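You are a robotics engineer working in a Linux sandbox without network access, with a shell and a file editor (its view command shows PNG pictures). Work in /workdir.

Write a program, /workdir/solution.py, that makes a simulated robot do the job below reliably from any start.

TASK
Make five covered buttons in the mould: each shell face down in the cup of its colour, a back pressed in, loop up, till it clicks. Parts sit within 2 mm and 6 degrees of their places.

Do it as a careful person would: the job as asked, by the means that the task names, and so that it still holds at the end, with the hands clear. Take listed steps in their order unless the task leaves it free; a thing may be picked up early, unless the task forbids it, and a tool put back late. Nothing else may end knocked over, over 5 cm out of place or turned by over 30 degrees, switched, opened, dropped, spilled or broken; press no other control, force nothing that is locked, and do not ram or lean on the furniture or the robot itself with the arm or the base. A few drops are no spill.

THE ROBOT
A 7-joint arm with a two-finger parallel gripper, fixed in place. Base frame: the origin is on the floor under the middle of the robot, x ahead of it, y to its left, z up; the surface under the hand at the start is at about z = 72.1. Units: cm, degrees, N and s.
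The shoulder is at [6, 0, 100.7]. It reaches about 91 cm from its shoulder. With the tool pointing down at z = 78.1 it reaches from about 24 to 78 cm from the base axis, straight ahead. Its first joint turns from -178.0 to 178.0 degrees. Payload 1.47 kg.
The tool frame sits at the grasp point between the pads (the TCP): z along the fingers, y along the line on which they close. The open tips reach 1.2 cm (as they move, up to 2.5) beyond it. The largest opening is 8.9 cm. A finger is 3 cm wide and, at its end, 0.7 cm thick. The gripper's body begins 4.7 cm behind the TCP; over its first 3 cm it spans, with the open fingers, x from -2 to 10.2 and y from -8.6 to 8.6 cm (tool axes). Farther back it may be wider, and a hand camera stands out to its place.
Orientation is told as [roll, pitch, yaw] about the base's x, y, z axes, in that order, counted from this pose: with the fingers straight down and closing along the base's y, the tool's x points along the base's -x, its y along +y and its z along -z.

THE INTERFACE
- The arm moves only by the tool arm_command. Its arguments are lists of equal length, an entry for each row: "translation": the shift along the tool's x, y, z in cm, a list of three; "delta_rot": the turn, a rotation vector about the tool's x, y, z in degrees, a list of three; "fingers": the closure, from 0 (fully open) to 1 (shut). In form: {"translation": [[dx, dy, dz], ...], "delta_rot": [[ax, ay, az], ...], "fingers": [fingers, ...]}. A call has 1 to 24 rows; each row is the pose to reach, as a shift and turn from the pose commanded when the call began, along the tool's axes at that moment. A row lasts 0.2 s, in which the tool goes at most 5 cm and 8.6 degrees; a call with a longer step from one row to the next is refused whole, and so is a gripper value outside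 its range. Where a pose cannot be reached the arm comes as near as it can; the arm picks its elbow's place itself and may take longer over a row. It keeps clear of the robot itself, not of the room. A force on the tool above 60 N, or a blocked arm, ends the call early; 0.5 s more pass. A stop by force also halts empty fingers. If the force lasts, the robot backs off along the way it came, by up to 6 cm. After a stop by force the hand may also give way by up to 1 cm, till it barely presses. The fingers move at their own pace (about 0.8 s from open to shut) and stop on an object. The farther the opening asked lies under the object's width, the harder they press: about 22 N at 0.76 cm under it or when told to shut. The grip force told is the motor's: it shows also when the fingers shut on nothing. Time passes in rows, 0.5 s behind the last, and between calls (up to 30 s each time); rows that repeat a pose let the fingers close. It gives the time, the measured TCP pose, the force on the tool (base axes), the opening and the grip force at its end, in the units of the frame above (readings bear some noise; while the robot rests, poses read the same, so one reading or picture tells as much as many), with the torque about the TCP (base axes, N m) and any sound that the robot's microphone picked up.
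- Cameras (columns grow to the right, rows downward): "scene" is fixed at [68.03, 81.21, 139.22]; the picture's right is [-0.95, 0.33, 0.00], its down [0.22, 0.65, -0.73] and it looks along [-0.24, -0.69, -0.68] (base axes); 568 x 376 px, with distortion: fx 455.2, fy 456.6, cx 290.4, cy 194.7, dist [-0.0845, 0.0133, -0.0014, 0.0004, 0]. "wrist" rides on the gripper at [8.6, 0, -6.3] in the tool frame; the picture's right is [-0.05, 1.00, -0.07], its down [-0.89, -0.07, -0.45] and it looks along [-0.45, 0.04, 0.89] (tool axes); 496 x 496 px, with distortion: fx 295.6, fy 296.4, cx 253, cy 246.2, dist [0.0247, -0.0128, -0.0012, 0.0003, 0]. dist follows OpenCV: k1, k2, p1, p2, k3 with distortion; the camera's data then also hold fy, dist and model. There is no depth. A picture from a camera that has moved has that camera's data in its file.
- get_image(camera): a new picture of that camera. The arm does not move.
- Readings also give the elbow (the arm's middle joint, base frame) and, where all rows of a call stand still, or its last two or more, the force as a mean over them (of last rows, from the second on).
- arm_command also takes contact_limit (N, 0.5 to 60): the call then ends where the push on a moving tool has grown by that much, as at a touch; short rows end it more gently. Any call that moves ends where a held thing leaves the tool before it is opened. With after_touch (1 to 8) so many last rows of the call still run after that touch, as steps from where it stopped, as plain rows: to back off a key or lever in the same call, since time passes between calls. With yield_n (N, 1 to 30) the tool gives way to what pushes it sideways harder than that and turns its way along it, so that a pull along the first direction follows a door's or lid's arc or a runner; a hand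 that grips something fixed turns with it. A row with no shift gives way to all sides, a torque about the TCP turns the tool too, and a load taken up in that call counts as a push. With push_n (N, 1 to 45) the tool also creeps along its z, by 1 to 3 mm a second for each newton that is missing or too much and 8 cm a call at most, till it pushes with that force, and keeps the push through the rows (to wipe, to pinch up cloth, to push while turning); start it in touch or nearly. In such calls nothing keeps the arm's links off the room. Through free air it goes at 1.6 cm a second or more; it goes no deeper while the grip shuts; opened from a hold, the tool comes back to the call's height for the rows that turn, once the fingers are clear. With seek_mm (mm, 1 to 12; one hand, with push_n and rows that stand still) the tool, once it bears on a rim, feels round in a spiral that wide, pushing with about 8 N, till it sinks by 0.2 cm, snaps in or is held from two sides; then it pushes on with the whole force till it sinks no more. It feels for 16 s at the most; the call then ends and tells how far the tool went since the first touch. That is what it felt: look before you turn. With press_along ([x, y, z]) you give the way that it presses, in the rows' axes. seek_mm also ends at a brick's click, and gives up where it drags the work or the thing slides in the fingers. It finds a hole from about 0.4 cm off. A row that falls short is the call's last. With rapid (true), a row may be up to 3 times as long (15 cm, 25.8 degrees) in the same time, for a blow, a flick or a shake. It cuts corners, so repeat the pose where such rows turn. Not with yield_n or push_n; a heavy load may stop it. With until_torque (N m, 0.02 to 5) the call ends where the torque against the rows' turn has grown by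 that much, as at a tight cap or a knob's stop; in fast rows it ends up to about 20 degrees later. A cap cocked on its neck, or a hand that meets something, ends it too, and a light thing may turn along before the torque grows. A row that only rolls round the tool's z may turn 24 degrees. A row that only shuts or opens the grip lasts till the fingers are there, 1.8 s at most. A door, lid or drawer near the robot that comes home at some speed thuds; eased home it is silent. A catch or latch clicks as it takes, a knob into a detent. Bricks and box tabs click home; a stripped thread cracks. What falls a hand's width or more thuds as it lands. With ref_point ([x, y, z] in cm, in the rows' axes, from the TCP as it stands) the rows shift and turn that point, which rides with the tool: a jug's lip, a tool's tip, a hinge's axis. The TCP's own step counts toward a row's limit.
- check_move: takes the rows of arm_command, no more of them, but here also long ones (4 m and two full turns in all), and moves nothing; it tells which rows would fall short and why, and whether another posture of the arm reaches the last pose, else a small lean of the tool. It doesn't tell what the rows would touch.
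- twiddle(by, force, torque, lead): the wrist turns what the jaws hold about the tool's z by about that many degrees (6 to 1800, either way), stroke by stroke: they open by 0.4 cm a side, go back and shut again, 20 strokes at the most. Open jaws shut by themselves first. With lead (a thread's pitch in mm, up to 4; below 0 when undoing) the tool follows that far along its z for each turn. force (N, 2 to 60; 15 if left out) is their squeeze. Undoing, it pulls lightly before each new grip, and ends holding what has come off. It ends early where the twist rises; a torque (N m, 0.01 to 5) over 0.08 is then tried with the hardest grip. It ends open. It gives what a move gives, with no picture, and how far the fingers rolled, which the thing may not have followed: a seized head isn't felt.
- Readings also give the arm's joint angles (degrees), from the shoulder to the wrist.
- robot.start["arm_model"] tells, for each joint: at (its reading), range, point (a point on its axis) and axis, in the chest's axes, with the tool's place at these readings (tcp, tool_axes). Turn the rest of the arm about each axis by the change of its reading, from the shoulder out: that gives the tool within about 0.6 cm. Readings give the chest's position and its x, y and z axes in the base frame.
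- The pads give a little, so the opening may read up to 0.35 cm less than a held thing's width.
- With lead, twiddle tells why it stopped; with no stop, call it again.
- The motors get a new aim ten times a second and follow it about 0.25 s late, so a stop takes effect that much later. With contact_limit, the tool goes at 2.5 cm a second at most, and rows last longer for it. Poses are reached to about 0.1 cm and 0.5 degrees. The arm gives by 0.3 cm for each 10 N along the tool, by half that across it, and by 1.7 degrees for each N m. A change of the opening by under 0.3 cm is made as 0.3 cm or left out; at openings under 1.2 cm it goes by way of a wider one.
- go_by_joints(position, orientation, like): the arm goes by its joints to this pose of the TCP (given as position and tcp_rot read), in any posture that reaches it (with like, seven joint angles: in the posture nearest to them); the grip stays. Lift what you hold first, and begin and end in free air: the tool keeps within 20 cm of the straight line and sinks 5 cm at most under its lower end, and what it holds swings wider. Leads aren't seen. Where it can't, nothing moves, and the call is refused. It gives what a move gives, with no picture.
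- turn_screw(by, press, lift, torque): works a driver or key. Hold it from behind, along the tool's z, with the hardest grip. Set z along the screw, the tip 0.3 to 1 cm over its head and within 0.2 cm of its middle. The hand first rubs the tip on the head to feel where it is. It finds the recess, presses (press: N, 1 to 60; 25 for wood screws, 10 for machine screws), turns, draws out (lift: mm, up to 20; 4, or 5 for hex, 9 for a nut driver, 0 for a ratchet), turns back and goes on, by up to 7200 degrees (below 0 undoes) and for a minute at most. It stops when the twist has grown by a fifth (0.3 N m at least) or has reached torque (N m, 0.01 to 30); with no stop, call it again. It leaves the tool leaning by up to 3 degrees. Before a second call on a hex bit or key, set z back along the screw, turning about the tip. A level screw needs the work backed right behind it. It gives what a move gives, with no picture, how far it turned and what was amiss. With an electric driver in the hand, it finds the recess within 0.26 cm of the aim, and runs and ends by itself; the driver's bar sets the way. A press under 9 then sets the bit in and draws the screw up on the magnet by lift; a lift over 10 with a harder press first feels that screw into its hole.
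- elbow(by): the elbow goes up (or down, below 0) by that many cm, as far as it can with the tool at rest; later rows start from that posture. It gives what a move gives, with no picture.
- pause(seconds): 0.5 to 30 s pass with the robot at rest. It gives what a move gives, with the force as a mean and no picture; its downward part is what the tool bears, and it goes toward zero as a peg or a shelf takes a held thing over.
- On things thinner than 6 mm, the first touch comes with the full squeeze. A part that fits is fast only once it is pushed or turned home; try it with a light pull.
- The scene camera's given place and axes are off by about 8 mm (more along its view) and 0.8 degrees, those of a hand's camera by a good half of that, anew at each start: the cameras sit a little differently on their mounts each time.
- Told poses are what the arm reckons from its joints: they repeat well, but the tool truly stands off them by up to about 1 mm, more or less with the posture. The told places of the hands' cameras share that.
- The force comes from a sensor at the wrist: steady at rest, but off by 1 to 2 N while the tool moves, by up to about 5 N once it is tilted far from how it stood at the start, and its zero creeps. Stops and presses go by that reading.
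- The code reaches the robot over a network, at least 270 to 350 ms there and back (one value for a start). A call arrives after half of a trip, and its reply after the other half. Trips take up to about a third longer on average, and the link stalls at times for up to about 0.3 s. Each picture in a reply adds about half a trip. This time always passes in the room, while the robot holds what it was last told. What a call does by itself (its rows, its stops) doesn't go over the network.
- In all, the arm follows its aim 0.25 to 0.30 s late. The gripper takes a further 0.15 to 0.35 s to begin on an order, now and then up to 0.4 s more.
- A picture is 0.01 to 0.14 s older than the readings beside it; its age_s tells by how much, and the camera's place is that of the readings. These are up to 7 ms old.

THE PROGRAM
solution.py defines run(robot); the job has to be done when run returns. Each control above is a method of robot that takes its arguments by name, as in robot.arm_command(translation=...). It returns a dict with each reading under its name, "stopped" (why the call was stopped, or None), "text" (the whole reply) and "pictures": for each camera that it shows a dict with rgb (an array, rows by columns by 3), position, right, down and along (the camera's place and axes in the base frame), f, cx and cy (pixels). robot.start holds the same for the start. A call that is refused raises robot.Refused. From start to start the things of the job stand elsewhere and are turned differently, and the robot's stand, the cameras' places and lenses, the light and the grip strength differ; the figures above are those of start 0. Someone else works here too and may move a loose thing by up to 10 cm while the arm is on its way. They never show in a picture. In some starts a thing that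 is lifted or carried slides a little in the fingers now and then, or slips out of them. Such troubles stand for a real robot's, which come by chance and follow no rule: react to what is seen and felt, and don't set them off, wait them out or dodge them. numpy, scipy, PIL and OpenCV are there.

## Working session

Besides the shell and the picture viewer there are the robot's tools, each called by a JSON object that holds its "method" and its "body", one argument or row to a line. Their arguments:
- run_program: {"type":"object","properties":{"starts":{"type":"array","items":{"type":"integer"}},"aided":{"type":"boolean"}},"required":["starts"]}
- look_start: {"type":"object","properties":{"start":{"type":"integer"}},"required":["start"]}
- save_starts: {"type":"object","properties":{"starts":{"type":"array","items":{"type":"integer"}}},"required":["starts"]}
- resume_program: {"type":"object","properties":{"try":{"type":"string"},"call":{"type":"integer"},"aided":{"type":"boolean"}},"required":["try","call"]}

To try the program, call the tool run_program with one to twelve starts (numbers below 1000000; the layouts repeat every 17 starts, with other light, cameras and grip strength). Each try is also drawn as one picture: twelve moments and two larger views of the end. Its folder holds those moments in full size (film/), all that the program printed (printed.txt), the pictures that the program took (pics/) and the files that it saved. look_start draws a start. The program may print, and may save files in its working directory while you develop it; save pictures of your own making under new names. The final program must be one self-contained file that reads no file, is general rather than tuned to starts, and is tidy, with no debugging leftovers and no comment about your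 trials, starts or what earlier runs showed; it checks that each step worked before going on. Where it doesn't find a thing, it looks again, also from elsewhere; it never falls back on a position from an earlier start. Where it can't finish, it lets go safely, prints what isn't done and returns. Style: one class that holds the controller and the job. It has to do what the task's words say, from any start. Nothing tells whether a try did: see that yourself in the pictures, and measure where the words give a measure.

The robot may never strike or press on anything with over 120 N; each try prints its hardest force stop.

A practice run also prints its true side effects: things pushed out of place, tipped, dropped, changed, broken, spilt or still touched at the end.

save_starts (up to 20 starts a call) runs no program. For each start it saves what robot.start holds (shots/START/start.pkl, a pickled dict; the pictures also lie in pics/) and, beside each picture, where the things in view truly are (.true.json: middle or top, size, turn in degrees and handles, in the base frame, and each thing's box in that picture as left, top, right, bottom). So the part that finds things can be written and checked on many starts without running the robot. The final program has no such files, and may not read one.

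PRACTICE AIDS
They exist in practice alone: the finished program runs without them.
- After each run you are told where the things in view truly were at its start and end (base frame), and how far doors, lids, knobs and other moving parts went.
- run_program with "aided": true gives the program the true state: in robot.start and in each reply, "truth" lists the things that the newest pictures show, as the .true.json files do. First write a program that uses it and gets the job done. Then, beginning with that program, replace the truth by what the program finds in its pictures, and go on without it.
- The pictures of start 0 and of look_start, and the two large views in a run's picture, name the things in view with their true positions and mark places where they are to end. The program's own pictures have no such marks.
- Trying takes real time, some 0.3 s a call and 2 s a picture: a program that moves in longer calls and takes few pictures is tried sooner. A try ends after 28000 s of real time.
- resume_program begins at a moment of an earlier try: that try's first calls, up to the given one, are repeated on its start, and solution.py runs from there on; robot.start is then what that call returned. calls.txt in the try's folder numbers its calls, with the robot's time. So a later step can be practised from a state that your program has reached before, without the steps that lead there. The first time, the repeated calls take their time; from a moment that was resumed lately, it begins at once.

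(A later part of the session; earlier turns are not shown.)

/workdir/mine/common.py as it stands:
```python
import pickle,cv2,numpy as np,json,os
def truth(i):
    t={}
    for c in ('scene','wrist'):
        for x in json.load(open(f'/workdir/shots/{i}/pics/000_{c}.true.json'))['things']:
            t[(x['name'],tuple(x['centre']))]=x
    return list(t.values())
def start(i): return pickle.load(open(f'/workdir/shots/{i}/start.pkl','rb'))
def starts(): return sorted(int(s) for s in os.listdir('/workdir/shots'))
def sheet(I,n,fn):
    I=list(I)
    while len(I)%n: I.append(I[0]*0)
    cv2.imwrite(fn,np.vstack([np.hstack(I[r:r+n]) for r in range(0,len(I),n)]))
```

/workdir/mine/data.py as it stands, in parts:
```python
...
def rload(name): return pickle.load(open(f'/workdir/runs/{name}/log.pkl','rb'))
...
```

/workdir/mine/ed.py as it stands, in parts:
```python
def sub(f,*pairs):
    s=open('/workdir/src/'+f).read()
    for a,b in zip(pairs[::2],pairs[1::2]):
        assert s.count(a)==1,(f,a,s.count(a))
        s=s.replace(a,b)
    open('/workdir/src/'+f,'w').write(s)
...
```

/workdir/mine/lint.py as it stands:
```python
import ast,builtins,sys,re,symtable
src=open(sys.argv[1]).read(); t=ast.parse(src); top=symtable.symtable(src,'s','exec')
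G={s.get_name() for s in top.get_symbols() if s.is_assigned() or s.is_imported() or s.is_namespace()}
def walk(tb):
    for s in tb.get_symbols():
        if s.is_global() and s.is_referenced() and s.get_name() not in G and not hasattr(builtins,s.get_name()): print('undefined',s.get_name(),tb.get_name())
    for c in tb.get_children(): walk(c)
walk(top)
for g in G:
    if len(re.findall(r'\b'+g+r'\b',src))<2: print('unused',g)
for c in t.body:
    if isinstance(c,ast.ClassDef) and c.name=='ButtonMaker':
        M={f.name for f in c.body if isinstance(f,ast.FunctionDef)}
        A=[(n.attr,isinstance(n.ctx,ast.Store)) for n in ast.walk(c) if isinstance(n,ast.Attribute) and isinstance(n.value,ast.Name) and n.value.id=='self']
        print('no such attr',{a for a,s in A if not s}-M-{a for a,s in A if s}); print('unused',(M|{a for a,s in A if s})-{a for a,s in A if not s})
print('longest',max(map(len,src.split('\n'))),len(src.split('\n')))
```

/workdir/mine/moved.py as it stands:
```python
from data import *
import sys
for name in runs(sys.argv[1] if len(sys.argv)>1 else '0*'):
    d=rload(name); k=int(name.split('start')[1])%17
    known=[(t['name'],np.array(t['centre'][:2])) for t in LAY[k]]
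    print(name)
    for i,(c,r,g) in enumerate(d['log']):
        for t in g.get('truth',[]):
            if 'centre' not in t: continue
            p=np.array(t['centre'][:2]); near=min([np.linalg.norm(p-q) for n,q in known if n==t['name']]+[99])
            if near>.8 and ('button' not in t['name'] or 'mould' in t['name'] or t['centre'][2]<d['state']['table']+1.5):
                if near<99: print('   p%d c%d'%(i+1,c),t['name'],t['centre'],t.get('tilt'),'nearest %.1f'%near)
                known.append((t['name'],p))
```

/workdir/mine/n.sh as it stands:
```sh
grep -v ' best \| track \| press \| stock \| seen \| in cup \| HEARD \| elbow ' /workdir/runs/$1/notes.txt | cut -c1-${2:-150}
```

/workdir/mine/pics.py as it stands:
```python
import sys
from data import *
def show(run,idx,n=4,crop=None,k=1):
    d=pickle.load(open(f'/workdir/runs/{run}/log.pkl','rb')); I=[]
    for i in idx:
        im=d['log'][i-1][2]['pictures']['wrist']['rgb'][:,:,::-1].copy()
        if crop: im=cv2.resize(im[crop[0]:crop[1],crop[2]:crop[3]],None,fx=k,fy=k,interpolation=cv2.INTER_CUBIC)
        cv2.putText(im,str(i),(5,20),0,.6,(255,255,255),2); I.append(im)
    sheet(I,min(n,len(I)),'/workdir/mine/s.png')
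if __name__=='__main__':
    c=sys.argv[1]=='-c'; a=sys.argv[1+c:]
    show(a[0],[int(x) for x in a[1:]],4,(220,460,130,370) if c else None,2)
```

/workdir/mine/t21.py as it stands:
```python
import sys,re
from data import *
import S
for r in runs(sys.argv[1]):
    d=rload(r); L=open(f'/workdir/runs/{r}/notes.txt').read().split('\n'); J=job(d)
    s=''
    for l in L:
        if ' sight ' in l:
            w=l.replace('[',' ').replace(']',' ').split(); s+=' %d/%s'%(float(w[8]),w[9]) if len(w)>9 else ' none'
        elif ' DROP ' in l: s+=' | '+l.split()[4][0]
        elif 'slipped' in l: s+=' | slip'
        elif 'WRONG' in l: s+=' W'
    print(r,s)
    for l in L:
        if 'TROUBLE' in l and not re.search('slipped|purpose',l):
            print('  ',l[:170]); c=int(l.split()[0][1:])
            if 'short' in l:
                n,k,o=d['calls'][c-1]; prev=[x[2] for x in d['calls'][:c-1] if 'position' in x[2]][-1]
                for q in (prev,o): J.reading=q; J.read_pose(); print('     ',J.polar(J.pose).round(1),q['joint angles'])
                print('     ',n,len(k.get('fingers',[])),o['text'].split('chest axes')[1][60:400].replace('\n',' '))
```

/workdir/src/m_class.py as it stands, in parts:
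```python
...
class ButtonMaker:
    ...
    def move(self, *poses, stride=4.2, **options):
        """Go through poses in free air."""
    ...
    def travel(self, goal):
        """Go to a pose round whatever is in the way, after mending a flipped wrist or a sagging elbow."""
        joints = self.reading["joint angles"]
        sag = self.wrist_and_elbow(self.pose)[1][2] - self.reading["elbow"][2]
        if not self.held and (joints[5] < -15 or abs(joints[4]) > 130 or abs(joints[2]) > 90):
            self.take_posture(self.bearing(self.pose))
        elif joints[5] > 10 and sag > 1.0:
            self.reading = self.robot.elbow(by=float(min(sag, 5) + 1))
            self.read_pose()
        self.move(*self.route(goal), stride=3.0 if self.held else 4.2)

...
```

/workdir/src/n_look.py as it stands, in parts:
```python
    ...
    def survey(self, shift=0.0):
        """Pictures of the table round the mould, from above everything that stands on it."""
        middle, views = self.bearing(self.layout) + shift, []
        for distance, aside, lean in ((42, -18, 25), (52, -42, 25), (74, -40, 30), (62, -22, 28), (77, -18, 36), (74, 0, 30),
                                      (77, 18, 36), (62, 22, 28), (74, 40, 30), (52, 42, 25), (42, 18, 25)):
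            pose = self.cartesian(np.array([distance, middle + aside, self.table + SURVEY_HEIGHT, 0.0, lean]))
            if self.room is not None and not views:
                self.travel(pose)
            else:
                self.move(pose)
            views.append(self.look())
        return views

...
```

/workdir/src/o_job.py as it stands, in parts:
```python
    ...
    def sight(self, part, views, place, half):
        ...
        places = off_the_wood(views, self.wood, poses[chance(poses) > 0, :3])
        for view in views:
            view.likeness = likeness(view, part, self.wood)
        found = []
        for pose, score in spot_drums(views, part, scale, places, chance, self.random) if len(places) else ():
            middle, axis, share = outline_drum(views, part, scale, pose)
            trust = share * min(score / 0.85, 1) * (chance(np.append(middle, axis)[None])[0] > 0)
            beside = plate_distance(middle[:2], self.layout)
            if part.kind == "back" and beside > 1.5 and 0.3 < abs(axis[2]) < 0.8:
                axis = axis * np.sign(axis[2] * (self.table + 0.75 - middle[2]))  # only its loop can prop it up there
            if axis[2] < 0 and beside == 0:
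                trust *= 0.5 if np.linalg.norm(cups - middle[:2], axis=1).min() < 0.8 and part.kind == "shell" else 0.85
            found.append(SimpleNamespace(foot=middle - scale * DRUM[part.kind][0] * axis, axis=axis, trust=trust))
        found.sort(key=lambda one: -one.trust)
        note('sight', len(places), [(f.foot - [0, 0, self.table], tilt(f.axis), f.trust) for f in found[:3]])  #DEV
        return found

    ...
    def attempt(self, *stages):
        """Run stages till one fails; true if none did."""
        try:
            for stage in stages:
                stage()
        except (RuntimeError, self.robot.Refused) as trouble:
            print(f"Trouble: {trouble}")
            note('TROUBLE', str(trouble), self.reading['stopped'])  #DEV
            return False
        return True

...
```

```bash
cd /workdir/mine && sh n.sh 017_start60 130 | grep -A22 WRONG | tail -23; sh n.sh 017_start61 130 | grep -A12 'WRONG' | sed -n 29,41p;  python3 cases.py '017*'; ls C | grep ^r
```

```text
c272 p65 t554 WRONG FOOT
c273 p65 t556 TROUBLE dropped on purpose None
c283 p69 t570 sight 3377 [[[45.78 39.53 2.60] 41.05 0.32] [[48.31 33.97 2.19] 153.26 0.29] [[52.88 43.02 1.83] 134.99 0.25]]
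c291 p73 t585 sight 4133 [[[56.99 30.75 1.84] 172.43 0.74] [[47.99 33.84 2.52] 159.40 0.28] [[45.73 39.26 1.98] 138.67 0.26]]
c291 p73 t585 plan False [57.14 29.64 73.22 66.51 -40.00] shift -0.80 lift 0.43 hold 0.32 False
c295 p73 t601 grip 2.30 2.31 [1.06 -0.11 -0.43] 22.20
c296 p73 t602 TROUBLE the part slipped out of the fingers stopped in row 3: the held thing left the tool; the commanded pose is no
c305 p77 t616 sight 4429 [[[57.85 28.90 1.28] 134.12 0.97] [[47.99 34.45 2.42] 162.26 0.42] [[57.09 32.82 1.44] 58.76 0.36]]
c305 p77 t616 plan False [57.55 29.48 72.54 88.28 65.00] shift 0.00 lift 0.61 hold 0.51 False
c309 p77 t633 grip 2.30 2.31 [-0.39 -0.02 -0.48] 27.80
c311 p77 t638 TROUBLE the part slipped out of the fingers stopped in row 12: the held thing left the tool; the commanded pose is n
c319 p81 t648 sight 2919 [[[52.63 26.11 1.29] 132.98 0.81] [[48.16 34.17 2.94] 161.69 0.42] [[48.09 34.27 2.81] 161.79 0.36]]
c319 p81 t648 plan False [52.13 25.18 72.10 32.36 -35.00] shift -0.80 lift 0.00 hold 0.60 False
c324 p81 t664 grip 2.30 2.31 [0.60 -0.01 -0.79] 27.40
c329 p81 t678 set down [55.35 23.98 71.03 40.00 60.00] 0.05 38.37
c339 p85 t696 sight 3917 [[[53.88 21.39 0.09] 2.86 0.98] [[48.09 34.03 2.87] 163.02 0.38] [[48.10 34.03 2.87] 163.16 0.37]]
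c340 p86 t696 STEP 3 True
c340 p86 t696 plan True [53.88 21.39 71.75 -33.08 0.00] shift 0.00 lift 0.00 hold 0.85 True
c342 p87 t704 plan True [53.87 21.40 71.75 -33.09 0.00] shift 0.00 lift 0.00 hold 0.85 True
c345 p87 t710 grip 0.48 0.37 [-0.02 -0.05 0.73] 26.40
c350 p88 t722 back rest 0.13
c354 p88 t727 STEP 4 True
c354 p88 t727 plan True [42.18 60.29 71.75 115.96 0.00] shift 0.00 lift 0.00 hold 0.85 True
c317 p96 t723 WRONG FOOT
c318 p96 t725 TROUBLE dropped on purpose None
c327 p100 t738 sight 4483 [[[47.65 32.67 2.65] 163.80 0.38] [[52.86 30.30 2.14] 161.87 0.33] [[47.56 32.44 2.91] 166.18 0.30]]
c337 p104 t758 sight 5014 [[[38.45 51.85 1.63] 176.86 0.73] [[38.44 51.86 1.62] 177.01 0.72] [[53.09 29.83 2.05] 160.23 0.33]]
c337 p104 t758 plan False [39.16 52.13 72.87 -36.76 70.00] shift 0.00 lift 0.19 hold 0.71 False
c341 p104 t773 grip 3.20 3.21 [-0.12 0.02 -0.73] 22.00
c345 p104 t785 TROUBLE the part slipped out of the fingers stopped in row 5: the held thing left the tool; the commanded pose is n
c355 p108 t799 sight 3145 [[[23.30 53.44 1.46] 143.01 0.84] [[47.45 32.22 2.71] 165.23 0.33] [[23.56 53.00 2.03] 134.45 0.31]]
c355 p108 t799 plan False [23.99 53.65 72.82 -54.68 65.00] shift 0.00 lift 0.41 hold 0.60 False
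c356 p108 t809 TROUBLE the arm fell short of a pose None
c365 p112 t822 sight 691 [[[23.23 53.42 1.44] 143.77 0.96] [[23.27 53.40 1.45] 141.72 0.59] [[37.94 35.72 2.41] 137.32 0.28]]
c365 p112 t822 plan False [23.92 53.62 72.82 -55.41 65.00] shift 0.00 lift 0.43 hold 0.59 False
c369 p112 t839 grip 3.23 3.21 [-0.44 0.01 -0.59] 22.30
r017s60p69.pkl
r017s60p73.pkl
r017s60p77.pkl
r017s60p81.pkl
r017s61p108.pkl
r017s61p112.pkl
r017s61p47.pkl
r017s61p82.pkl
```

```bash
cd /workdir && cat > /tmp/e.py <<'E'
import sys; sys.path.insert(0,'mine')
from ed import *
sub('n_look.py', '''            if self.room is not None and not views:
                self.travel(pose)
            else:
                self.move(pose)
''', '''            (self.travel if self.room else self.move)(pose)
''')
sub('o_job.py', '''            if part.kind == "back" and beside > 1.5 and 0.3 < abs(axis[2]) < 0.8:
                axis = axis * np.sign(axis[2] * (self.table + 0.75 - middle[2]))  # only its loop can prop it up there
''', '''            if part.kind == "back" and beside > 1.5 and (0.3 < abs(axis[2]) < 0.8 or middle[2] < self.table + 0.6):
                axis = axis * np.sign(axis[2] * (self.table + 0.75 - middle[2]))  # only its loop can prop it up there
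''', 'except (RuntimeError, self.robot.Refused)', 'except (RuntimeError, ValueError, self.robot.Refused)')
sub('m_class.py', 'after mending a flipped wrist or a sagging elbow', 'after mending a twisted arm or a sagging elbow')
E
python3 /tmp/e.py && sh mk.sh dev && python3 mine/lint.py solution.py; grep -h -A2 ' DROP ' runs/01[367]*/notes.txt | grep HEARD | cut -d' ' -f4- | sort | uniq -c; grep -h HEARD runs/01*/notes.txt | cut -d' ' -f5- | sort | uniq -c
```

```text
no such attr set()
unused {'__init__', 'work'}
longest 182 1493
    117 [heard: snap]
      1 [heard: thud, thud]
      1 [heard: thud]
```

{"method": "run_program", "body": {
  "starts": [36,37,54,38,41,63,64,65,66,67,68,69],
  "aided": true
}}

```text
start 36: the program ran to its end; ended at 415 s after 217 calls; force stops 0; side effects: none; picture: runs/018_start36/film.png
truly, at the start (base frame, cm): red button shell middle [30.4, 62.1, 72.9], turned -172.0 degrees; green button shell middle [33.3, 39.5, 72.9], turned -120.0 degrees; blue button shell middle [42.9, 34.0, 72.9], turned 101.0 degrees; yellow button shell middle [10.8, 54.7, 72.9], turned -172.0 degrees; pink button shell middle [24.8, 63.5, 72.9], turned 115.0 degrees; large button back middle [63.3, 31.9, 73.2], turned 66.0 degrees; large button back middle [65.7, 50.9, 73.2], turned 147.0 degrees; large button back middle [36.1, 76.1, 73.2], turned -72.0 degrees; small button back middle [59.8, 46.5, 73.2], turned -62.0 degrees; small button back middle [26.6, 43.2, 73.2], turned -64.0 degrees; grey button shell middle [21.3, 51.6, 72.9], turned 90.0 degrees; button mould middle [44.1, 47.5, 73.6], turned -27.0 degrees
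truly, at the end (base frame, cm): red button shell middle [40.2, 52.4, 74.6], turned 176.0 degrees; green button shell middle [45.3, 49.9, 74.6], turned -126.0 degrees; blue button shell middle [50.5, 47.3, 74.6], turned 91.0 degrees; yellow button shell middle [40.3, 46.2, 74.6], turned 157.0 degrees; pink button shell middle [45.4, 43.6, 74.6], turned 94.0 degrees; large button back middle [45.3, 49.9, 75.5], turned 89.0 degrees; large button back middle [45.6, 31.3, 73.2], turned -90.0 degrees; large button back middle [36.1, 76.1, 73.2], turned -72.0 degrees; small button back middle [59.8, 46.5, 73.2], turned -62.0 degrees; small button back middle [26.6, 43.2, 73.2], turned -64.0 degrees; button mould middle [44.1, 47.5, 73.6], turned -27.0 degrees; grey button shell middle [21.3, 51.6, 72.9], turned 90.0 degrees; lint roller middle [48.4, 64.4, 74.9], turned 131.0 degrees
Trouble: the part slipped out of the fingers
Trouble: the fingers missed the part
Trouble: the part slipped out of the fingers
Trouble: the arm fell short of a pose
Trouble: the arm fell short of a pose
Trouble: the arm fell short of a pose
Trouble: the arm fell short of a pose
Trouble: the arm fell short of a pose
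Trouble: the arm fell short of a pose
Trouble: the arm fell short of a pose
Trouble: the arm fell short of a pose
Trouble: the arm fell short of a pose
Trouble: the arm fell short of a pose
Trouble: the arm fell short of a pose
Trouble: the arm fell short of a pose
Trouble: the arm fell short of a pose
Trouble: the arm fell short of a pose
Trouble: the arm fell short of a pose
Trouble: the arm fell short of a pose
Trouble: the arm fell short of a pose
Trouble: the arm fell short of a pose
Trouble: the arm fell short of a pose
Trouble: the arm fell short of a pose
Trouble: the arm fell short of a pose
Trouble: the arm fell short of a pose
Trouble: the arm fell short of a pose
Trouble: the arm fell short of a pose
Trouble: the arm fell short of a pose
Trouble: the arm fell short of a pose
Trouble: the arm fell short of a pose
Trouble: the arm fell short of a pose
Trouble: the arm fell short of a pose
Trouble: the arm fell short of a pose
Trouble: the arm fell short of a pose
Not done: the red button.
Not done: the blue button.
Not done: the yellow button.
Not done: the pink button.

start 37: the program ran to its end; ended at 510 s after 253 calls; force stops 0; side effects: none; picture: runs/018_start37/film.png
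truly, at the start (base frame, cm): red button shell middle [24.7, 44.9, 72.6], turned 37.0 degrees; green button shell middle [58.7, 36.6, 72.6], turned -178.0 degrees; blue button shell middle [77.5, 27.9, 72.6], turned 177.0 degrees; yellow button shell middle [46.8, 67.5, 72.6], turned -34.0 degrees; pink button shell middle [34.3, 33.3, 72.6], turned 105.0 degrees; large button back middle [72.5, 25.6, 72.8], turned 135.0 degrees; large button back middle [58.1, 27.4, 72.8], turned 31.0 degrees; large button back middle [61.1, 43.1, 72.8], turned -59.0 degrees; small button back middle [41.4, 30.9, 72.8], turned 157.0 degrees; small button back middle [31.8, 54.1, 72.8], turned -12.0 degrees; grey button shell middle [21.2, 50.8, 72.6], turned 133.0 degrees; lint roller middle [45.0, 59.8, 82.4], turned 157.0 degrees
truly, at the end (base frame, cm): red button shell middle [40.9, 48.2, 74.3], turned 24.0 degrees; green button shell middle [46.6, 47.9, 74.3], turned -172.0 degrees; blue button shell middle [52.2, 47.7, 74.3], turned -150.0 degrees; yellow button shell middle [43.4, 42.6, 74.3], turned -35.0 degrees; pink button shell middle [49.1, 42.3, 74.3], turned 99.0 degrees; large button back middle [52.2, 47.7, 75.1], turned 136.0 degrees; large button back middle [46.6, 47.9, 75.1], turned 30.0 degrees; large button back middle [40.9, 48.2, 75.1], turned -44.0 degrees; small button back middle [43.4, 42.6, 75.1], turned 164.0 degrees; small button back middle [49.1, 42.3, 75.1], turned -35.0 degrees; button mould middle [46.5, 45.3, 73.2], turned -3.0 degrees; lint roller middle [45.0, 59.8, 82.4], turned 157.0 degrees; small green basket middle [81.9, 41.5, 75.1], turned 173.0 degrees

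start 54: the program ran to its end; ended at 580 s after 275 calls; force stops 0; side effects: none; picture: runs/018_start54/film.png
truly, at the start (base frame, cm): red button shell middle [24.7, 44.9, 72.6], turned 37.0 degrees; green button shell middle [58.7, 36.6, 72.6], turned -178.0 degrees; blue button shell middle [77.5, 28.0, 72.6], turned 177.0 degrees; yellow button shell middle [46.8, 67.5, 72.6], turned -34.0 degrees; pink button shell middle [34.3, 33.3, 72.6], turned 105.0 degrees; large button back middle [72.5, 25.7, 72.8], turned 135.0 degrees; large button back middle [58.1, 27.4, 72.8], turned 31.0 degrees; large button back middle [61.1, 43.1, 72.8], turned -59.0 degrees; small button back middle [41.4, 30.9, 72.8], turned 157.0 degrees; small button back middle [31.8, 54.1, 72.8], turned -12.0 degrees; button mould middle [46.5, 45.3, 73.2], turned -3.0 degrees; lint roller middle [44.9, 59.8, 82.4], turned 157.0 degrees
truly, at the end (base frame, cm): red button shell middle [41.0, 48.3, 74.3], turned 42.0 degrees; green button shell middle [46.7, 48.0, 74.3], turned 129.0 degrees; blue button shell middle [52.3, 47.7, 74.3], turned -152.0 degrees; yellow button shell middle [43.4, 42.6, 74.3], turned -41.0 degrees; pink button shell middle [49.1, 42.3, 74.3], turned 100.0 degrees; large button back middle [52.3, 47.7, 75.1], turned 128.0 degrees; large button back middle [46.7, 48.0, 75.1], turned 50.0 degrees; large button back middle [41.0, 48.3, 75.1], turned -43.0 degrees; small button back middle [43.4, 42.6, 75.1], turned 164.0 degrees; small button back middle [49.1, 42.3, 75.1], turned -35.0 degrees; button mould middle [46.5, 45.4, 73.2], turned -3.0 degrees; lint roller middle [46.1, 59.5, 82.4], turned 156.0 degrees; grey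 button shell middle [21.2, 50.8, 72.6], turned 133.0 degrees; small green basket middle [81.8, 41.5, 75.1], turned 173.0 degrees
Trouble: the part did not come to rest on its seat

start 38: the program ran to its end; ended at 451 s after 231 calls; force stops 0; side effects: none; picture: runs/018_start38/film.png
truly, at the start (base frame, cm): red button shell middle [62.6, 15.1, 71.5], turned -77.0 degrees; green button shell middle [39.8, 42.5, 71.5], turned 171.0 degrees; blue button shell middle [32.0, 31.3, 71.5], turned -27.0 degrees; yellow button shell middle [75.2, 7.5, 71.5], turned 128.0 degrees; pink button shell middle [33.5, 54.4, 71.5], turned -11.0 degrees; large button back middle [41.7, 21.2, 71.8], turned 46.0 degrees; large button back middle [32.8, 46.4, 71.8], turned -138.0 degrees; large button back middle [67.4, 30.7, 71.8], turned -146.0 degrees; small button back middle [49.2, 12.5, 71.8], turned 149.0 degrees; small button back middle [31.0, 36.9, 71.8], turned 114.0 degrees; button mould middle [49.6, 31.9, 72.2], turned -23.0 degrees
truly, at the end (base frame, cm): red button shell middle [45.5, 36.6, 73.2], turned -50.0 degrees; green button shell middle [50.7, 34.3, 73.2], turned 157.0 degrees; blue button shell middle [55.9, 32.1, 73.2], turned -48.0 degrees; yellow button shell middle [45.9, 30.5, 73.2], turned 160.0 degrees; pink button shell middle [51.1, 28.2, 73.2], turned -48.0 degrees; large button back middle [45.5, 36.6, 74.1], turned 63.0 degrees; large button back middle [50.7, 34.3, 74.1], turned -162.0 degrees; large button back middle [55.9, 32.1, 74.1], turned -139.0 degrees; small button back middle [45.9, 30.5, 74.1], turned 171.0 degrees; small button back middle [51.1, 28.2, 74.1], turned 88.0 degrees;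 button mould middle [49.6, 31.9, 72.2], turned -23.0 degrees; lint roller middle [56.6, 49.1, 73.8], turned 143.0 degrees; grey button shell middle [25.2, 38.3, 71.5], turned 154.0 degrees; small green basket middle [81.9, 21.5, 73.9], turned 170.0 degrees
Trouble: the fingers missed the part

start 41: the program ran to its end; ended at 545 s after 269 calls; force stops 0; side effects: none; picture: runs/018_start41/film.png
truly, at the start (base frame, cm): red button shell middle [20.1, 50.6, 72.5], turned 58.0 degrees; green button shell middle [57.8, 52.1, 72.5], turned 82.0 degrees; blue button shell middle [51.4, 38.6, 72.5], turned 47.0 degrees; yellow button shell middle [47.1, 31.6, 72.5], turned -139.0 degrees; pink button shell middle [27.9, 77.9, 72.5], turned -67.0 degrees; large button back middle [60.0, 25.3, 72.8], turned -154.0 degrees; large button back middle [24.5, 44.4, 72.8], turned 61.0 degrees; large button back middle [18.1, 70.6, 72.8], turned 55.0 degrees; small button back middle [41.8, 36.5, 72.8], turned -12.0 degrees; small button back middle [57.8, 29.9, 72.8], turned 41.0 degrees; button mould middle [40.3, 50.5, 73.2], turned -17.0 degrees; grey button shell middle [15.1, 57.2, 72.5], turned -167.0 degrees; lint roller middle [39.7, 64.8, 74.6], turned 149.0 degrees
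truly, at the end (base frame, cm): red button shell middle [35.1, 55.3, 74.4], turned -100.0 degrees; green button shell middle [41.1, 53.3, 74.4], turned 77.0 degrees; blue button shell middle [47.3, 51.5, 74.4], turned 34.0 degrees; yellow button shell middle [36.3, 48.4, 74.4], turned -120.0 degrees; pink button shell middle [42.5, 46.5, 74.4], turned -96.0 degrees; large button back middle [47.3, 51.5, 75.4], turned -132.0 degrees; large button back middle [35.1, 55.3, 75.4], turned 47.0 degrees; large button back middle [41.1, 53.3, 75.4], turned -13.0 degrees; small button back middle [36.3, 48.4, 75.4], turned 0.0 degrees; small button back middle [42.5, 46.5, 75.4], turned 84.0 degrees; button mould middle [40.3, 50.5, 73.2], turned -17.0 degrees; lint roller middle [39.7, 64.8, 74.6], turned 149.0 degrees; grey button shell middle [15.1, 57.2, 72.5], turned -167.0 degrees; small green basket middle [70.5, 44.2, 74.9], turned 166.0 degrees

start 63: the program ran to its end; ended at 469 s after 239 calls; force stops 0; side effects: none; picture: runs/018_start63/film.png
truly, at the start (base frame, cm): red button shell middle [24.0, 45.9, 72.9], turned 65.0 degrees; green button shell middle [22.0, 38.4, 72.9], turned 58.0 degrees; blue button shell middle [33.4, 52.2, 72.9], turned -95.0 degrees; yellow button shell middle [22.5, 67.8, 72.9], turned -51.0 degrees; pink button shell middle [71.7, 18.7, 72.9], turned -145.0 degrees; large button back middle [49.3, 17.3, 73.1], turned -30.0 degrees; large button back middle [61.9, 29.1, 73.1], turned -75.0 degrees; large button back middle [58.3, 21.9, 73.1], turned 123.0 degrees; small button back middle [32.3, 33.6, 73.1], turned 50.0 degrees; small button back middle [57.7, 44.7, 73.1], turned -14.0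 degrees; button mould middle [43.5, 40.3, 73.5], turned -28.0 degrees
truly, at the end (base frame, cm): red button shell middle [39.8, 45.1, 74.6], turned 49.0 degrees; green button shell middle [44.8, 42.5, 74.6], turned 38.0 degrees; blue button shell middle [49.6, 40.0, 74.6], turned -116.0 degrees; yellow button shell middle [39.7, 39.1, 74.6], turned -74.0 degrees; pink button shell middle [44.6, 36.6, 74.6], turned -111.0 degrees; large button back middle [39.8, 45.1, 75.4], turned 0.0 degrees; large button back middle [44.8, 42.5, 75.4], turned -73.0 degrees; large button back middle [49.6, 40.0, 75.4], turned 143.0 degrees; small button back middle [44.6, 36.6, 75.4], turned 41.0 degrees; small button back middle [39.7, 39.1, 75.4], turned -6.0 degrees; button mould middle [43.5, 40.3, 73.5], turned -28.0 degrees; lint roller middle [48.7, 57.6, 75.0], turned -171.0 degrees; grey button shell middle [16.9, 44.7, 72.9], turned -163.0 degrees; small green basket middle [75.1, 34.5, 75.2], turned 146.0 degrees
Trouble: the part slipped out of the fingers
Trouble: stopped in row 1: the held thing left the tool; the commanded pose is now the measured one

start 64: the program ran to its end; ended at 588 s after 306 calls; force stops 0; side effects: none; picture: runs/018_start64/film.png
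truly, at the start (base frame, cm): red button shell middle [61.8, 13.4, 71.7], turned 145.0 degrees; green button shell middle [48.9, 57.5, 71.7], turned 60.0 degrees; blue button shell middle [37.2, 51.4, 71.7], turned -34.0 degrees; yellow button shell middle [74.0, 21.0, 71.7], turned -82.0 degrees; pink button shell middle [63.8, 19.5, 71.7], turned -159.0 degrees; large button back middle [41.0, 39.1, 71.9], turned 42.0 degrees; large button back middle [44.5, 43.4, 71.9], turned -78.0 degrees; large button back middle [43.4, 19.9, 71.9], turned -83.0 degrees; small button back middle [54.6, 54.0, 71.9], turned -113.0 degrees; small button back middle [68.6, 12.0, 71.9], turned 57.0 degrees; grey button shell middle [29.0, 40.2, 71.7], turned 85.0 degrees; button mould middle [50.8, 27.7, 72.4], turned -47.0 degrees; lint roller middle [62.7, 42.1, 73.5], turned 145.0 degrees
truly, at the end (base frame, cm): red button shell middle [48.8, 34.1, 73.5], turned 170.0 degrees; green button shell middle [52.9, 29.6, 73.5], turned 37.0 degrees; blue button shell middle [56.9, 25.3, 73.5], turned -69.0 degrees; yellow button shell middle [46.5, 27.9, 73.5], turned -72.0 degrees; pink button shell middle [50.6, 23.5, 73.5], turned -149.0 degrees; large button back middle [52.9, 29.6, 74.4], turned 30.0 degrees; large button back middle [56.9, 25.3, 74.4], turned -101.0 degrees; large button back middle [48.8, 34.1, 74.4], turned -84.0 degrees; small button back middle [50.6, 23.5, 74.4], turned -129.0 degrees; small button back middle [46.5, 27.9, 74.4], turned 68.0 degrees; button mould middle [50.8, 27.7, 72.4], turned -47.0 degrees; lint roller middle [62.7, 42.1, 73.5], turned 145.0 degrees; grey button shell middle [29.0, 40.2, 71.7], turned 85.0 degrees; small green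 basket middle [85.4, 7.7, 74.3], turned 157.0 degrees
Trouble: the fingers missed the part
Trouble: the part did not come to rest on its seat
Trouble: the part slipped out of the fingers

start 65: the program ran to its end; ended at 476 s after 236 calls; force stops 0; side effects: none; picture: runs/018_start65/film.png
truly, at the start (base frame, cm): red button shell middle [50.0, 65.2, 73.0], turned -119.0 degrees; green button shell middle [30.8, 52.6, 73.0], turned 109.0 degrees; blue button shell middle [20.5, 54.9, 73.0], turned -142.0 degrees; yellow button shell middle [32.1, 67.7, 73.0], turned -46.0 degrees; pink button shell middle [43.4, 17.9, 73.0], turned 80.0 degrees; large button back middle [56.4, 40.0, 73.2], turned -139.0 degrees; large button back middle [49.9, 25.3, 73.2], turned -116.0 degrees; large button back middle [34.1, 29.4, 73.2], turned -98.0 degrees; small button back middle [27.5, 43.3, 73.2], turned 50.0 degrees; small button back middle [59.1, 8.6, 73.2], turned 71.0 degrees; grey button shell middle [20.0, 47.5, 73.0], turned 95.0 degrees; button mould middle [41.6, 38.2, 73.7], turned -28.0 degrees; lint roller middle [46.4, 54.8, 83.3], turned 178.0 degrees
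truly, at the end (base frame, cm): red button shell middle [37.6, 43.4, 74.7], turned -117.0 degrees; green button shell middle [42.8, 40.6, 74.7], turned 92.0 degrees; blue button shell middle [48.0, 37.8, 74.7], turned -175.0 degrees; yellow button shell middle [37.5, 37.0, 74.7], turned -65.0 degrees; pink button shell middle [42.7, 34.2, 74.7], turned 98.0 degrees; large button back middle [42.8, 40.6, 75.6], turned -137.0 degrees; large button back middle [48.0, 37.8, 75.6], turned -104.0 degrees; large button back middle [37.6, 43.4, 75.6], turned -87.0 degrees; small button back middle [37.5, 37.0, 75.6], turned 41.0 degrees; small button back middle [42.7, 34.2, 75.6], turned 105.0 degrees; button mould middle [41.6, 38.2, 73.7], turned -28.0 degrees; lint roller middle [46.4, 54.8, 83.3], turned 178.0 degrees; grey button shell middle [20.0, 47.5, 73.0], turned 95.0 degrees; small green basket middle [72.9, 26.5, 75.6], turned 169.0 degrees

start 66: the program ran to its end; ended at 470 s after 245 calls; force stops 0; side effects: none; picture: runs/018_start66/film.png
truly, at the start (base frame, cm): red button shell middle [61.7, 21.5, 72.4], turned -34.0 degrees; green button shell middle [35.5, 34.1, 72.4], turned -46.0 degrees; blue button shell middle [38.1, 39.7, 72.4], turned 163.0 degrees; yellow button shell middle [66.5, 16.8, 72.4], turned 152.0 degrees; pink button shell middle [44.7, 15.7, 72.4], turned -28.0 degrees; large button back middle [64.2, 26.7, 72.7], turned 73.0 degrees; large button back middle [40.7, 20.4, 72.7], turned -33.0 degrees; large button back middle [33.9, 26.3, 72.7], turned -42.0 degrees; small button back middle [28.6, 51.8, 72.7], turned -92.0 degrees; small button back middle [35.9, 46.1, 72.7], turned -177.0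 degrees; grey button shell middle [24.9, 37.6, 72.4], turned 87.0 degrees; lint roller middle [48.3, 45.8, 74.5], turned 141.0 degrees
truly, at the end (base frame, cm): red button shell middle [45.8, 36.2, 74.2], turned -12.0 degrees; green button shell middle [51.4, 33.5, 74.2], turned -141.0 degrees; blue button shell middle [57.0, 30.7, 74.2], turned 145.0 degrees; yellow button shell middle [46.0, 29.4, 74.2], turned 172.0 degrees; pink button shell middle [51.5, 26.7, 74.2], turned -22.0 degrees; large button back middle [57.0, 30.7, 75.2], turned 79.0 degrees; large button back middle [45.8, 36.2, 75.2], turned -20.0 degrees; large button back middle [51.4, 33.5, 75.2], turned -48.0 degrees; small button back middle [51.5, 26.7, 75.2], turned -115.0 degrees; small button back middle [46.0, 29.4, 75.2], turned 157.0 degrees; button mould middle [50.1, 30.9, 73.1], turned -26.0 degrees; lint roller middle [48.3, 45.8, 74.5], turned 141.0 degrees; grey button shell middle [24.9, 37.6, 72.4], turned 87.0 degrees; small green basket middle [86.7, 14.3, 74.8], turned 92.0 degrees

start 67: the program ran to its end; ended at 616 s after 312 calls; force stops 0; side effects: none; picture: runs/018_start67/film.png
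truly, at the start (base frame, cm): red button shell middle [31.4, 53.7, 73.3], turned -126.0 degrees; green button shell middle [62.8, 50.9, 73.3], turned 163.0 degrees; blue button shell middle [60.7, 34.5, 73.3], turned -153.0 degrees; yellow button shell middle [32.3, 39.9, 73.3], turned 107.0 degrees; pink button shell middle [45.3, 32.8, 73.3], turned 27.0 degrees; large button back middle [41.9, 27.8, 73.6], turned 13.0 degrees; large button back middle [51.7, 32.2, 73.6], turned -12.0 degrees; large button back middle [18.2, 56.7, 73.6], turned 40.0 degrees; small button back middle [62.0, 24.0, 73.6], turned -66.0 degrees; small button back middle [38.4, 57.3, 73.6], turned -86.0 degrees
truly, at the end (base frame, cm): red button shell middle [42.2, 51.7, 75.1], turned -136.0 degrees; green button shell middle [47.1, 48.1, 75.1], turned 176.0 degrees; blue button shell middle [52.0, 44.6, 75.1], turned -143.0 degrees; yellow button shell middle [41.2, 45.1, 75.1], turned 95.0 degrees; pink button shell middle [46.2, 41.6, 75.1], turned 33.0 degrees; large button back middle [47.1, 48.1, 76.0], turned 25.0 degrees; large button back middle [42.2, 51.7, 76.0], turned 12.0 degrees; large button back middle [52.0, 44.6, 76.0], turned 12.0 degrees; small button back middle [46.2, 41.6, 76.0], turned -39.0 degrees; small button back middle [41.2, 45.1, 76.0], turned -96.0 degrees; button mould middle [45.5, 45.8, 74.0], turned -36.0 degrees; lint roller middle [40.9, 66.0, 84.0], turned 157.0 degrees; grey button shell middle [20.9, 51.2, 73.3], turned 96.0 degrees; small green basket middle [79.6, 35.9, 76.0], turned 100.0 degrees
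Trouble: the part slipped out of the fingers
Trouble: the part slipped out of the fingers
Trouble: stopped in row 1: the held thing left the tool; the commanded pose is now the measured one
Trouble: the fingers missed the part
Trouble: the part slipped out of the fingers
Trouble: stopped in row 1: the held thing left the tool; the commanded pose is now the measured one
Trouble: the part slipped out of the fingers
Trouble: the part slipped out of the fingers

start 68: the program ran to its end; ended at 442 s after 231 calls; force stops 0; side effects: none; picture: runs/018_start68/film.png
truly, at the start (base frame, cm): red button shell middle [59.7, 2.6, 72.7], turned -14.0 degrees; green button shell middle [51.5, 8.7, 72.7], turned -134.0 degrees; blue button shell middle [46.9, 16.5, 72.7], turned 132.0 degrees; yellow button shell middle [80.0, -2.7, 72.7], turned -27.0 degrees; pink button shell middle [42.5, 39.3, 72.7], turned 126.0 degrees; large button back middle [51.1, 48.0, 72.9], turned -22.0 degrees; large button back middle [43.2, 30.9, 72.9], turned 33.0 degrees; large button back middle [63.0, -5.6, 72.9], turned 10.0 degrees; small button back middle [66.8, 9.8, 72.9], turned 168.0 degrees; small button back middle [79.4, 21.8, 72.9], turned 168.0 degrees; button mould middle [59.8, 20.6, 73.3], turned -48.0 degrees
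truly, at the end (base frame, cm): red button shell middle [57.9, 26.9, 74.4], turned 32.0 degrees; green button shell middle [61.8, 22.4, 74.4], turned 98.0 degrees; blue button shell middle [65.7, 18.0, 74.4], turned 133.0 degrees; yellow button shell middle [55.5, 20.8, 74.4], turned 0.0 degrees; pink button shell middle [59.5, 16.4, 74.4], turned 102.0 degrees; large button back middle [61.8, 22.4, 75.3], turned 0.0 degrees; large button back middle [57.9, 26.9, 75.3], turned 2.0 degrees; large button back middle [65.7, 18.0, 75.3], turned 32.0 degrees; small button back middle [55.5, 20.8, 75.3], turned -177.0 degrees; small button back middle [59.5, 16.4, 75.3], turned 178.0 degrees; button mould middle [59.8, 20.6, 73.3], turned -48.0 degrees; lint roller middle [68.3, 35.6, 74.6], turned 87.0 degrees; grey button shell middle [37.0, 33.0, 72.7], turned 117.0 degrees; small green basket middle [92.9, 6.7, 74.9], turned 124.0 degrees

start 69: the program ran to its end; ended at 511 s after 251 calls; force stops 0; side effects: none; picture: runs/018_start69/film.png
truly, at the start (base frame, cm): red button shell middle [47.6, 10.7, 72.6], turned 171.0 degrees; green button shell middle [56.5, 1.2, 72.6], turned 81.0 degrees; blue button shell middle [45.4, 59.3, 72.6], turned -119.0 degrees; yellow button shell middle [41.3, 18.1, 72.6], turned 121.0 degrees; pink button shell middle [39.6, 59.7, 72.6], turned -16.0 degrees; large button back middle [67.7, 8.4, 72.8], turned -155.0 degrees; large button back middle [36.7, 35.9, 72.8], turned 70.0 degrees; large button back middle [52.0, 5.9, 72.8], turned 21.0 degrees; small button back middle [69.1, 26.6, 72.8], turned 84.0 degrees; small button back middle [44.7, 41.5, 72.8], turned -137.0 degrees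; grey button shell middle [30.0, 42.5, 72.6], turned 171.0 degrees; button mould middle [50.9, 28.9, 73.3], turned -46.0 degrees
truly, at the end (base frame, cm): red button shell middle [48.7, 35.3, 74.4], turned 174.0 degrees; green button shell middle [52.9, 30.9, 74.4], turned 113.0 degrees; blue button shell middle [57.1, 26.5, 74.4], turned -101.0 degrees; yellow button shell middle [46.6, 28.9, 74.4], turned 132.0 degrees; pink button shell middle [50.8, 24.6, 74.4], turned -55.0 degrees; large button back middle [57.1, 26.5, 75.3], turned -121.0 degrees; large button back middle [48.7, 35.3, 75.3], turned 55.0 degrees; large button back middle [52.9, 30.9, 75.3], turned 48.0 degrees; small button back middle [46.6, 28.9, 75.3], turned 97.0 degrees; small button back middle [50.8, 24.6, 75.3], turned -150.0 degrees; button mould middle [50.9, 28.9, 73.3], turned -46.0 degrees; lint roller middle [56.4, 51.2, 82.7], turned 104.0 degrees; grey button shell middle [30.0, 42.5, 72.6], turned 171.0 degrees; small green basket middle [82.6, 5.1, 74.8], turned 121.0 degrees
Trouble: the fingers missed the part
```

```bash
cd /workdir/mine && python3 t21.py '018_start36' | head -16 | cut -c1-250; cat calls.py; sh n.sh 018_start36 120 | grep -B8 -m1 'fell short'
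```

```text
018_start36  | slip 1/0.80 | slip 142/0.94
   c99 p29 t205 TROUBLE the fingers missed the part None
   c186 p47 t380 TROUBLE the arm fell short of a pose None
      [ 42.8  44.6  86.6 -29.9  34.9] [173.3, 28.8, -115.1, 160.4, 12.4, 6.9, 34.7]
      [ 42.8  44.7  89.6 -29.9  35.1] [175.5, 36.9, -116.0, 157.7, 28.9, 15.8, 20.9]
      arm_command 6 
   c187 p47 t382 TROUBLE the arm fell short of a pose None
      [ 42.8  44.7  89.6 -29.9  35.1] [175.5, 36.9, -116.0, 157.7, 28.9, 15.8, 20.9]
      [ 42.8  44.7  89.6 -29.9  35.1] [175.4, 36.9, -115.8, 157.7, 28.7, 15.8, 21.1]
      arm_command 5 
   c188 p47 t383 TROUBLE the arm fell short of a pose None
      [ 42.8  44.7  89.6 -29.9  35.1] [175.4, 36.9, -115.8, 157.7, 28.7, 15.8, 21.1]
      [ 42.8  44.7  89.6 -29.9  35.1] [175.4, 36.9, -115.8, 157.7, 28.7, 15.8, 21.1]
      arm_command 5 
   c189 p47 t384 TROUBLE the arm fell short of a pose None
      [ 42.8  44.7  89.6 -29.9  35.1] [175.4, 36.9, -115.8, 157.7, 28.7, 15.8, 21.1]
import sys
from data import *
from S import *
np.set_printoptions(linewidth=250,precision=1,suppress=True)
d=rload(sys.argv[1]); J=job(d)
for c in range(int(sys.argv[2]),int(sys.argv[3])+1):
    n,k,o=d['calls'][c-1]
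    if 'position' not in o: print(c,n); continue
    J.reading=o; J.read_pose()
    print(c,n[:5],len(k.get('fingers',[])),o['time_s'],J.pose[:2],J.polar(J.pose)-[0,0,J.table,0,0],o['wrist_force'],o['gripper_width'],np.array(o['joint angles']).round(),o['stopped'] or '',[l for l in o['text'].split('\n')[12:] if 'chest' not in l])
c154 p40 t316 plan True [56.06 39.42 73.16 -40.27 0.00] shift 0.00 lift 0.00 hold 0.83 True
c156 p41 t319 plan True [56.17 39.37 73.16 -40.09 0.00] shift 0.00 lift 0.00 hold 0.83 True
c159 p41 t325 grip 0.49 0.36 [0.03 0.03 0.69] 26.10
c161 p41 t329 TROUBLE the part slipped out of the fingers stopped in row 6: the held thing left the tool; the commanded 
c170 p45 t341 sight 4687 [[[47.97 36.22 1.45] 142.21 0.94] [[50.67 47.45 2.42] 163.77 0.40] [[40.29 52.59 2.71] 166.91 0
c170 p45 t341 plan False [48.11 36.90 73.95 36.81 65.00] shift 0.00 lift 0.42 hold 0.58 False
c174 p45 t355 grip 3.13 3.10 [-0.32 0.05 -0.51] 27.90
c179 p45 t370 set down [46.06 31.42 72.46 -40.00 -40.00] 0.02 37.32
c186 p47 t380 TROUBLE the arm fell short of a pose None
```

```bash
cd /workdir/mine && python3 moved.py 018_start54 2>&1 | head -12; sh n.sh 018_start54 120 | grep -B9 -A3 -m1 'TROUBLE'; sh n.sh 018_start54 120 | grep -A8 'STEP 3 False' | head -10
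```

```text
018_start54
   p19 c61 red button shell [30.4, 45.2, 72.6] 0 nearest 5.7
   p31 c110 blue button shell [64.5, 23.3, 72.6] 0 nearest 13.8
   p35 c135 yellow button shell [30.4, 45.3, 72.6] 0 nearest 27.6
   p35 c135 lint roller [46.1, 59.5, 82.4] 90 nearest 1.1
   p46 c213 large button back [64.4, 22.8, 72.8] 0 nearest 7.8
c26 p12 t41 calibrate 8 12 [0.37 0.02 -0.29 -0.58 -0.44 0.33 72.16 46.50 45.24 356.97 0.95] 0.83
c36 p16 t68 calibrate 14 16 [0.25 0.04 -0.28 -0.60 -0.37 0.30 72.17 46.44 45.25 -2.96 0.95] 0.87
c40 p16 t82 table 72.10 [-0.10 -0.10 0.50]
c41 p16 t84 calibrate 14 16 [0.26 -0.02 -0.22 -0.65 -0.37 0.31 72.10 46.44 45.25 -2.97 0.95] 0.88
c42 p16 t92 STEP 0 False
c42 p16 t92 plan False [24.67 44.88 72.61 127.59 0.00] shift 0.00 lift 0.00 hold 0.46 True
c44 p17 t95 plan False [24.69 44.84 72.61 127.63 0.00] shift 0.00 lift 0.00 hold 0.46 True
c47 p17 t102 grip 3.58 3.60 [0.05 -0.02 0.51] 17.00
c52 p18 t113 shell rest 0.44
c52 p18 t113 TROUBLE the part did not come to rest on its seat stopped in row 16: the force on the tool changed by as mu
c57 p18 t124 set down [30.42 45.23 72.10 130.00 0.00] 0.06 0.14
c67 p22 t138 sight 4004 [[[30.38 45.20 -0.01] 3.03 0.86] [[30.39 45.32 0.89] 43.74 0.36] [[39.65 47.77 2.50] 124.65 0.34
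c67 p22 t138 STEP 0 False
c121 p33 t269 STEP 3 False
c121 p33 t269 plan False [47.64 67.56 73.37 -53.88 45.00] shift 0.80 lift 0.00 hold 0.46 False
c123 p34 t275 plan False [47.64 67.56 73.37 -53.88 45.00] shift 0.80 lift 0.00 hold 0.46 False
c126 p34 t283 grip 2.72 2.75 [-1.51 -0.06 0.23] 20.40
c131 p34 t298 set down [30.45 45.27 72.10 -50.00 45.00] -0.02 0.12
c133 p34 t301 plan False [30.45 45.27 72.67 -46.62 0.00] shift 0.00 lift 0.00 hold 0.46 True
c135 p35 t304 plan False [30.44 45.27 72.67 -46.64 0.00] shift 0.00 lift 0.00 hold 0.46 True
c138 p35 t310 grip 2.75 2.75 [-0.02 -0.04 0.62] 16.50
c143 p36 t323 shell rest 0.02
```

```bash
cd /workdir/mine && python3 calls.py 018_start36 177 187 | cut -c1-170; python3 calls.py 018_start54 121 129 | cut -c1-170; sh n.sh 018_start37 120 | grep -A3 'STEP 3 False' | head -4;  python3 - <<'E'
from data import *
d=rload('018_start54'); print(d['start']['arm_model']['range'])
for i in (33,34):
    print([t for t in d['log'][i][2]['truth'] if 'roller' in t['name']])
E
python3 pics.py 018_start54 6 7 34
```

```text
177 arm_c 5 364.9 [45.9 31.5] [ 50.9  38.3   3.4 -40.  -39.9] [1.2, 0.3, 0.3] 3.13 [ 49.  58. -34.  70.  42. 100.  12.]  []
178 arm_c 4 366.7 [46.  31.5] [ 50.9  38.1   1.8 -39.8 -40. ] [1.3, 0.8, 0.1] 3.13 [ 48.  60. -33.  70.  42.  99.  12.]  []
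179 arm_c 22 370.4 [46.  31.4] [ 50.8  38.2   0.9 -39.9 -40. ] [0.9, 0.6, 0.8] 3.13 [ 48.  60. -32.  70.  42.  98.  12.] stopped in row 14: the force on the tool changed 
180 arm_c 2 372.1 [46.  31.4] [ 50.8  38.2   0.9 -39.9 -40. ] [0.9, 0.7, 0.7] 4.08 [ 48.  61. -32.  70.  42.  98.  12.]  []
181 arm_c 5 374.1 [52.3 31.2] [ 55.8  33.9   8.4 -39.8 -39.9] [1.1, 0.9, 0.4] 4.08 [ 34.  68. -29.  39.  43. 114.  23.]  []
182 arm_c 9 376.8 [41.8 30.9] [ 47.3  40.8   9.  -30.3  24.8] [-0.5, 0.2, -0.9] 4.08 [126.  17. -78. 147.   6.  10.  35.]  []
183 get_image
184 arm_c 2 378.7 [36.5 30.1] [ 42.8  44.6  14.1 -29.9  34.9] [-0.3, -0.2, -0.8] 4.08 [ 173.   29. -115.  160.   12.    7.   35.]  []
185 get_image
186 arm_c 6 380.4 [36.4 30.1] [ 42.8  44.7  17.2 -29.9  35.1] [-0.2, -0.2, -0.4] 4.08 [ 176.   37. -116.  158.   29.   16.   21.]  []
187 arm_c 5 381.6 [36.4 30.1] [ 42.8  44.7  17.2 -29.9  35.1] [0.0, -0.5, -0.6] 4.08 [ 175.   37. -116.  158.   29.   16.   21.]  []
121 get_image
122 arm_c 17 275.2 [42.4 67.2] [ 76.4  61.6   6.5 -53.8  45. ] [0.9, -0.1, 0.4] 3.97 [ 82.  60. -18.  67. -39.  42.  94.]  []
123 get_image
124 arm_c 3 277.9 [45.4 67.5] [ 78.2  59.7   3.5 -54.2  44.9] [0.3, 0.5, 0.8] 3.97 [ 78.  68. -18.  57. -37.  44.  93.]  []
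125 arm_c 8 280.6 [47.7 67.5] [ 79.3  58.3   1.2 -53.4  44.9] [0.3, 0.1, 0.3] 3.97 [ 75.  74. -18.  48. -35.  45.  91.]  []
126 arm_c 2 283.1 [47.6 67.5] [ 79.3  58.3   1.2 -53.9  44.9] [0.4, 0.2, 0.3] 2.72 [ 75.  75. -18.  48. -35.  46.  91.]  []
127 arm_c 5 285.0 [42.4 67.1] [ 76.3  61.5   6.3 -53.5  45.3] [0.1, 0.2, -0.1] 2.72 [ 82.  60. -19.  68. -39.  41.  94.]  []
128 arm_c 14 290.0 [26.2 44.6] [ 48.9  65.6   6.8 -50.1  45.1] [0.2, 0.2, 0.3] 2.72 [118.  18. -40. 137. -75.  30. 133.]  []
129 arm_c 4 291.8 [31.3 45.4] [ 51.9  60.9   3.8 -50.   44.7] [-0.1, 0.1, 0.3] 2.72 [112.  29. -42. 130. -72.  22. 133.]  []
c91 p26 t193 STEP 3 False
c91 p26 t193 plan False [47.54 67.49 73.65 -53.84 65.00] shift 0.80 lift 0.00 hold 0.46 False
c93 p27 t199 plan False [47.52 67.50 73.65 -53.86 65.00] shift 0.80 lift 0.00 hold 0.46 False
c96 p27 t206 grip 2.72 2.75 [-1.78 -0.07 -0.06] 27.40
[[-175.0, 175.0], [-116.0, 118.0], [-175.0, 175.0], [-3.0, 181.0], [-175.0, 175.0], [-95.0, 178.0], [-175.0, 175.0]]
[{'name': 'lint roller', 'centre': [44.9, 59.8, 82.4], 'size': [20.7, 4.9, 4.9], 'yaw': 157.0, 'tilt': 90, 'foot_top_z': [72.1, 92.8], 'handles': [[44.9, 59.8, 87.8]]}]
[{'name': 'lint roller', 'centre': [46.1, 59.5, 82.4], 'size': [20.7, 4.9, 4.9], 'yaw': 156.0, 'tilt': 90, 'foot_top_z': [72.1, 92.8], 'handles': [[46.1, 59.5, 87.8]]}]
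```

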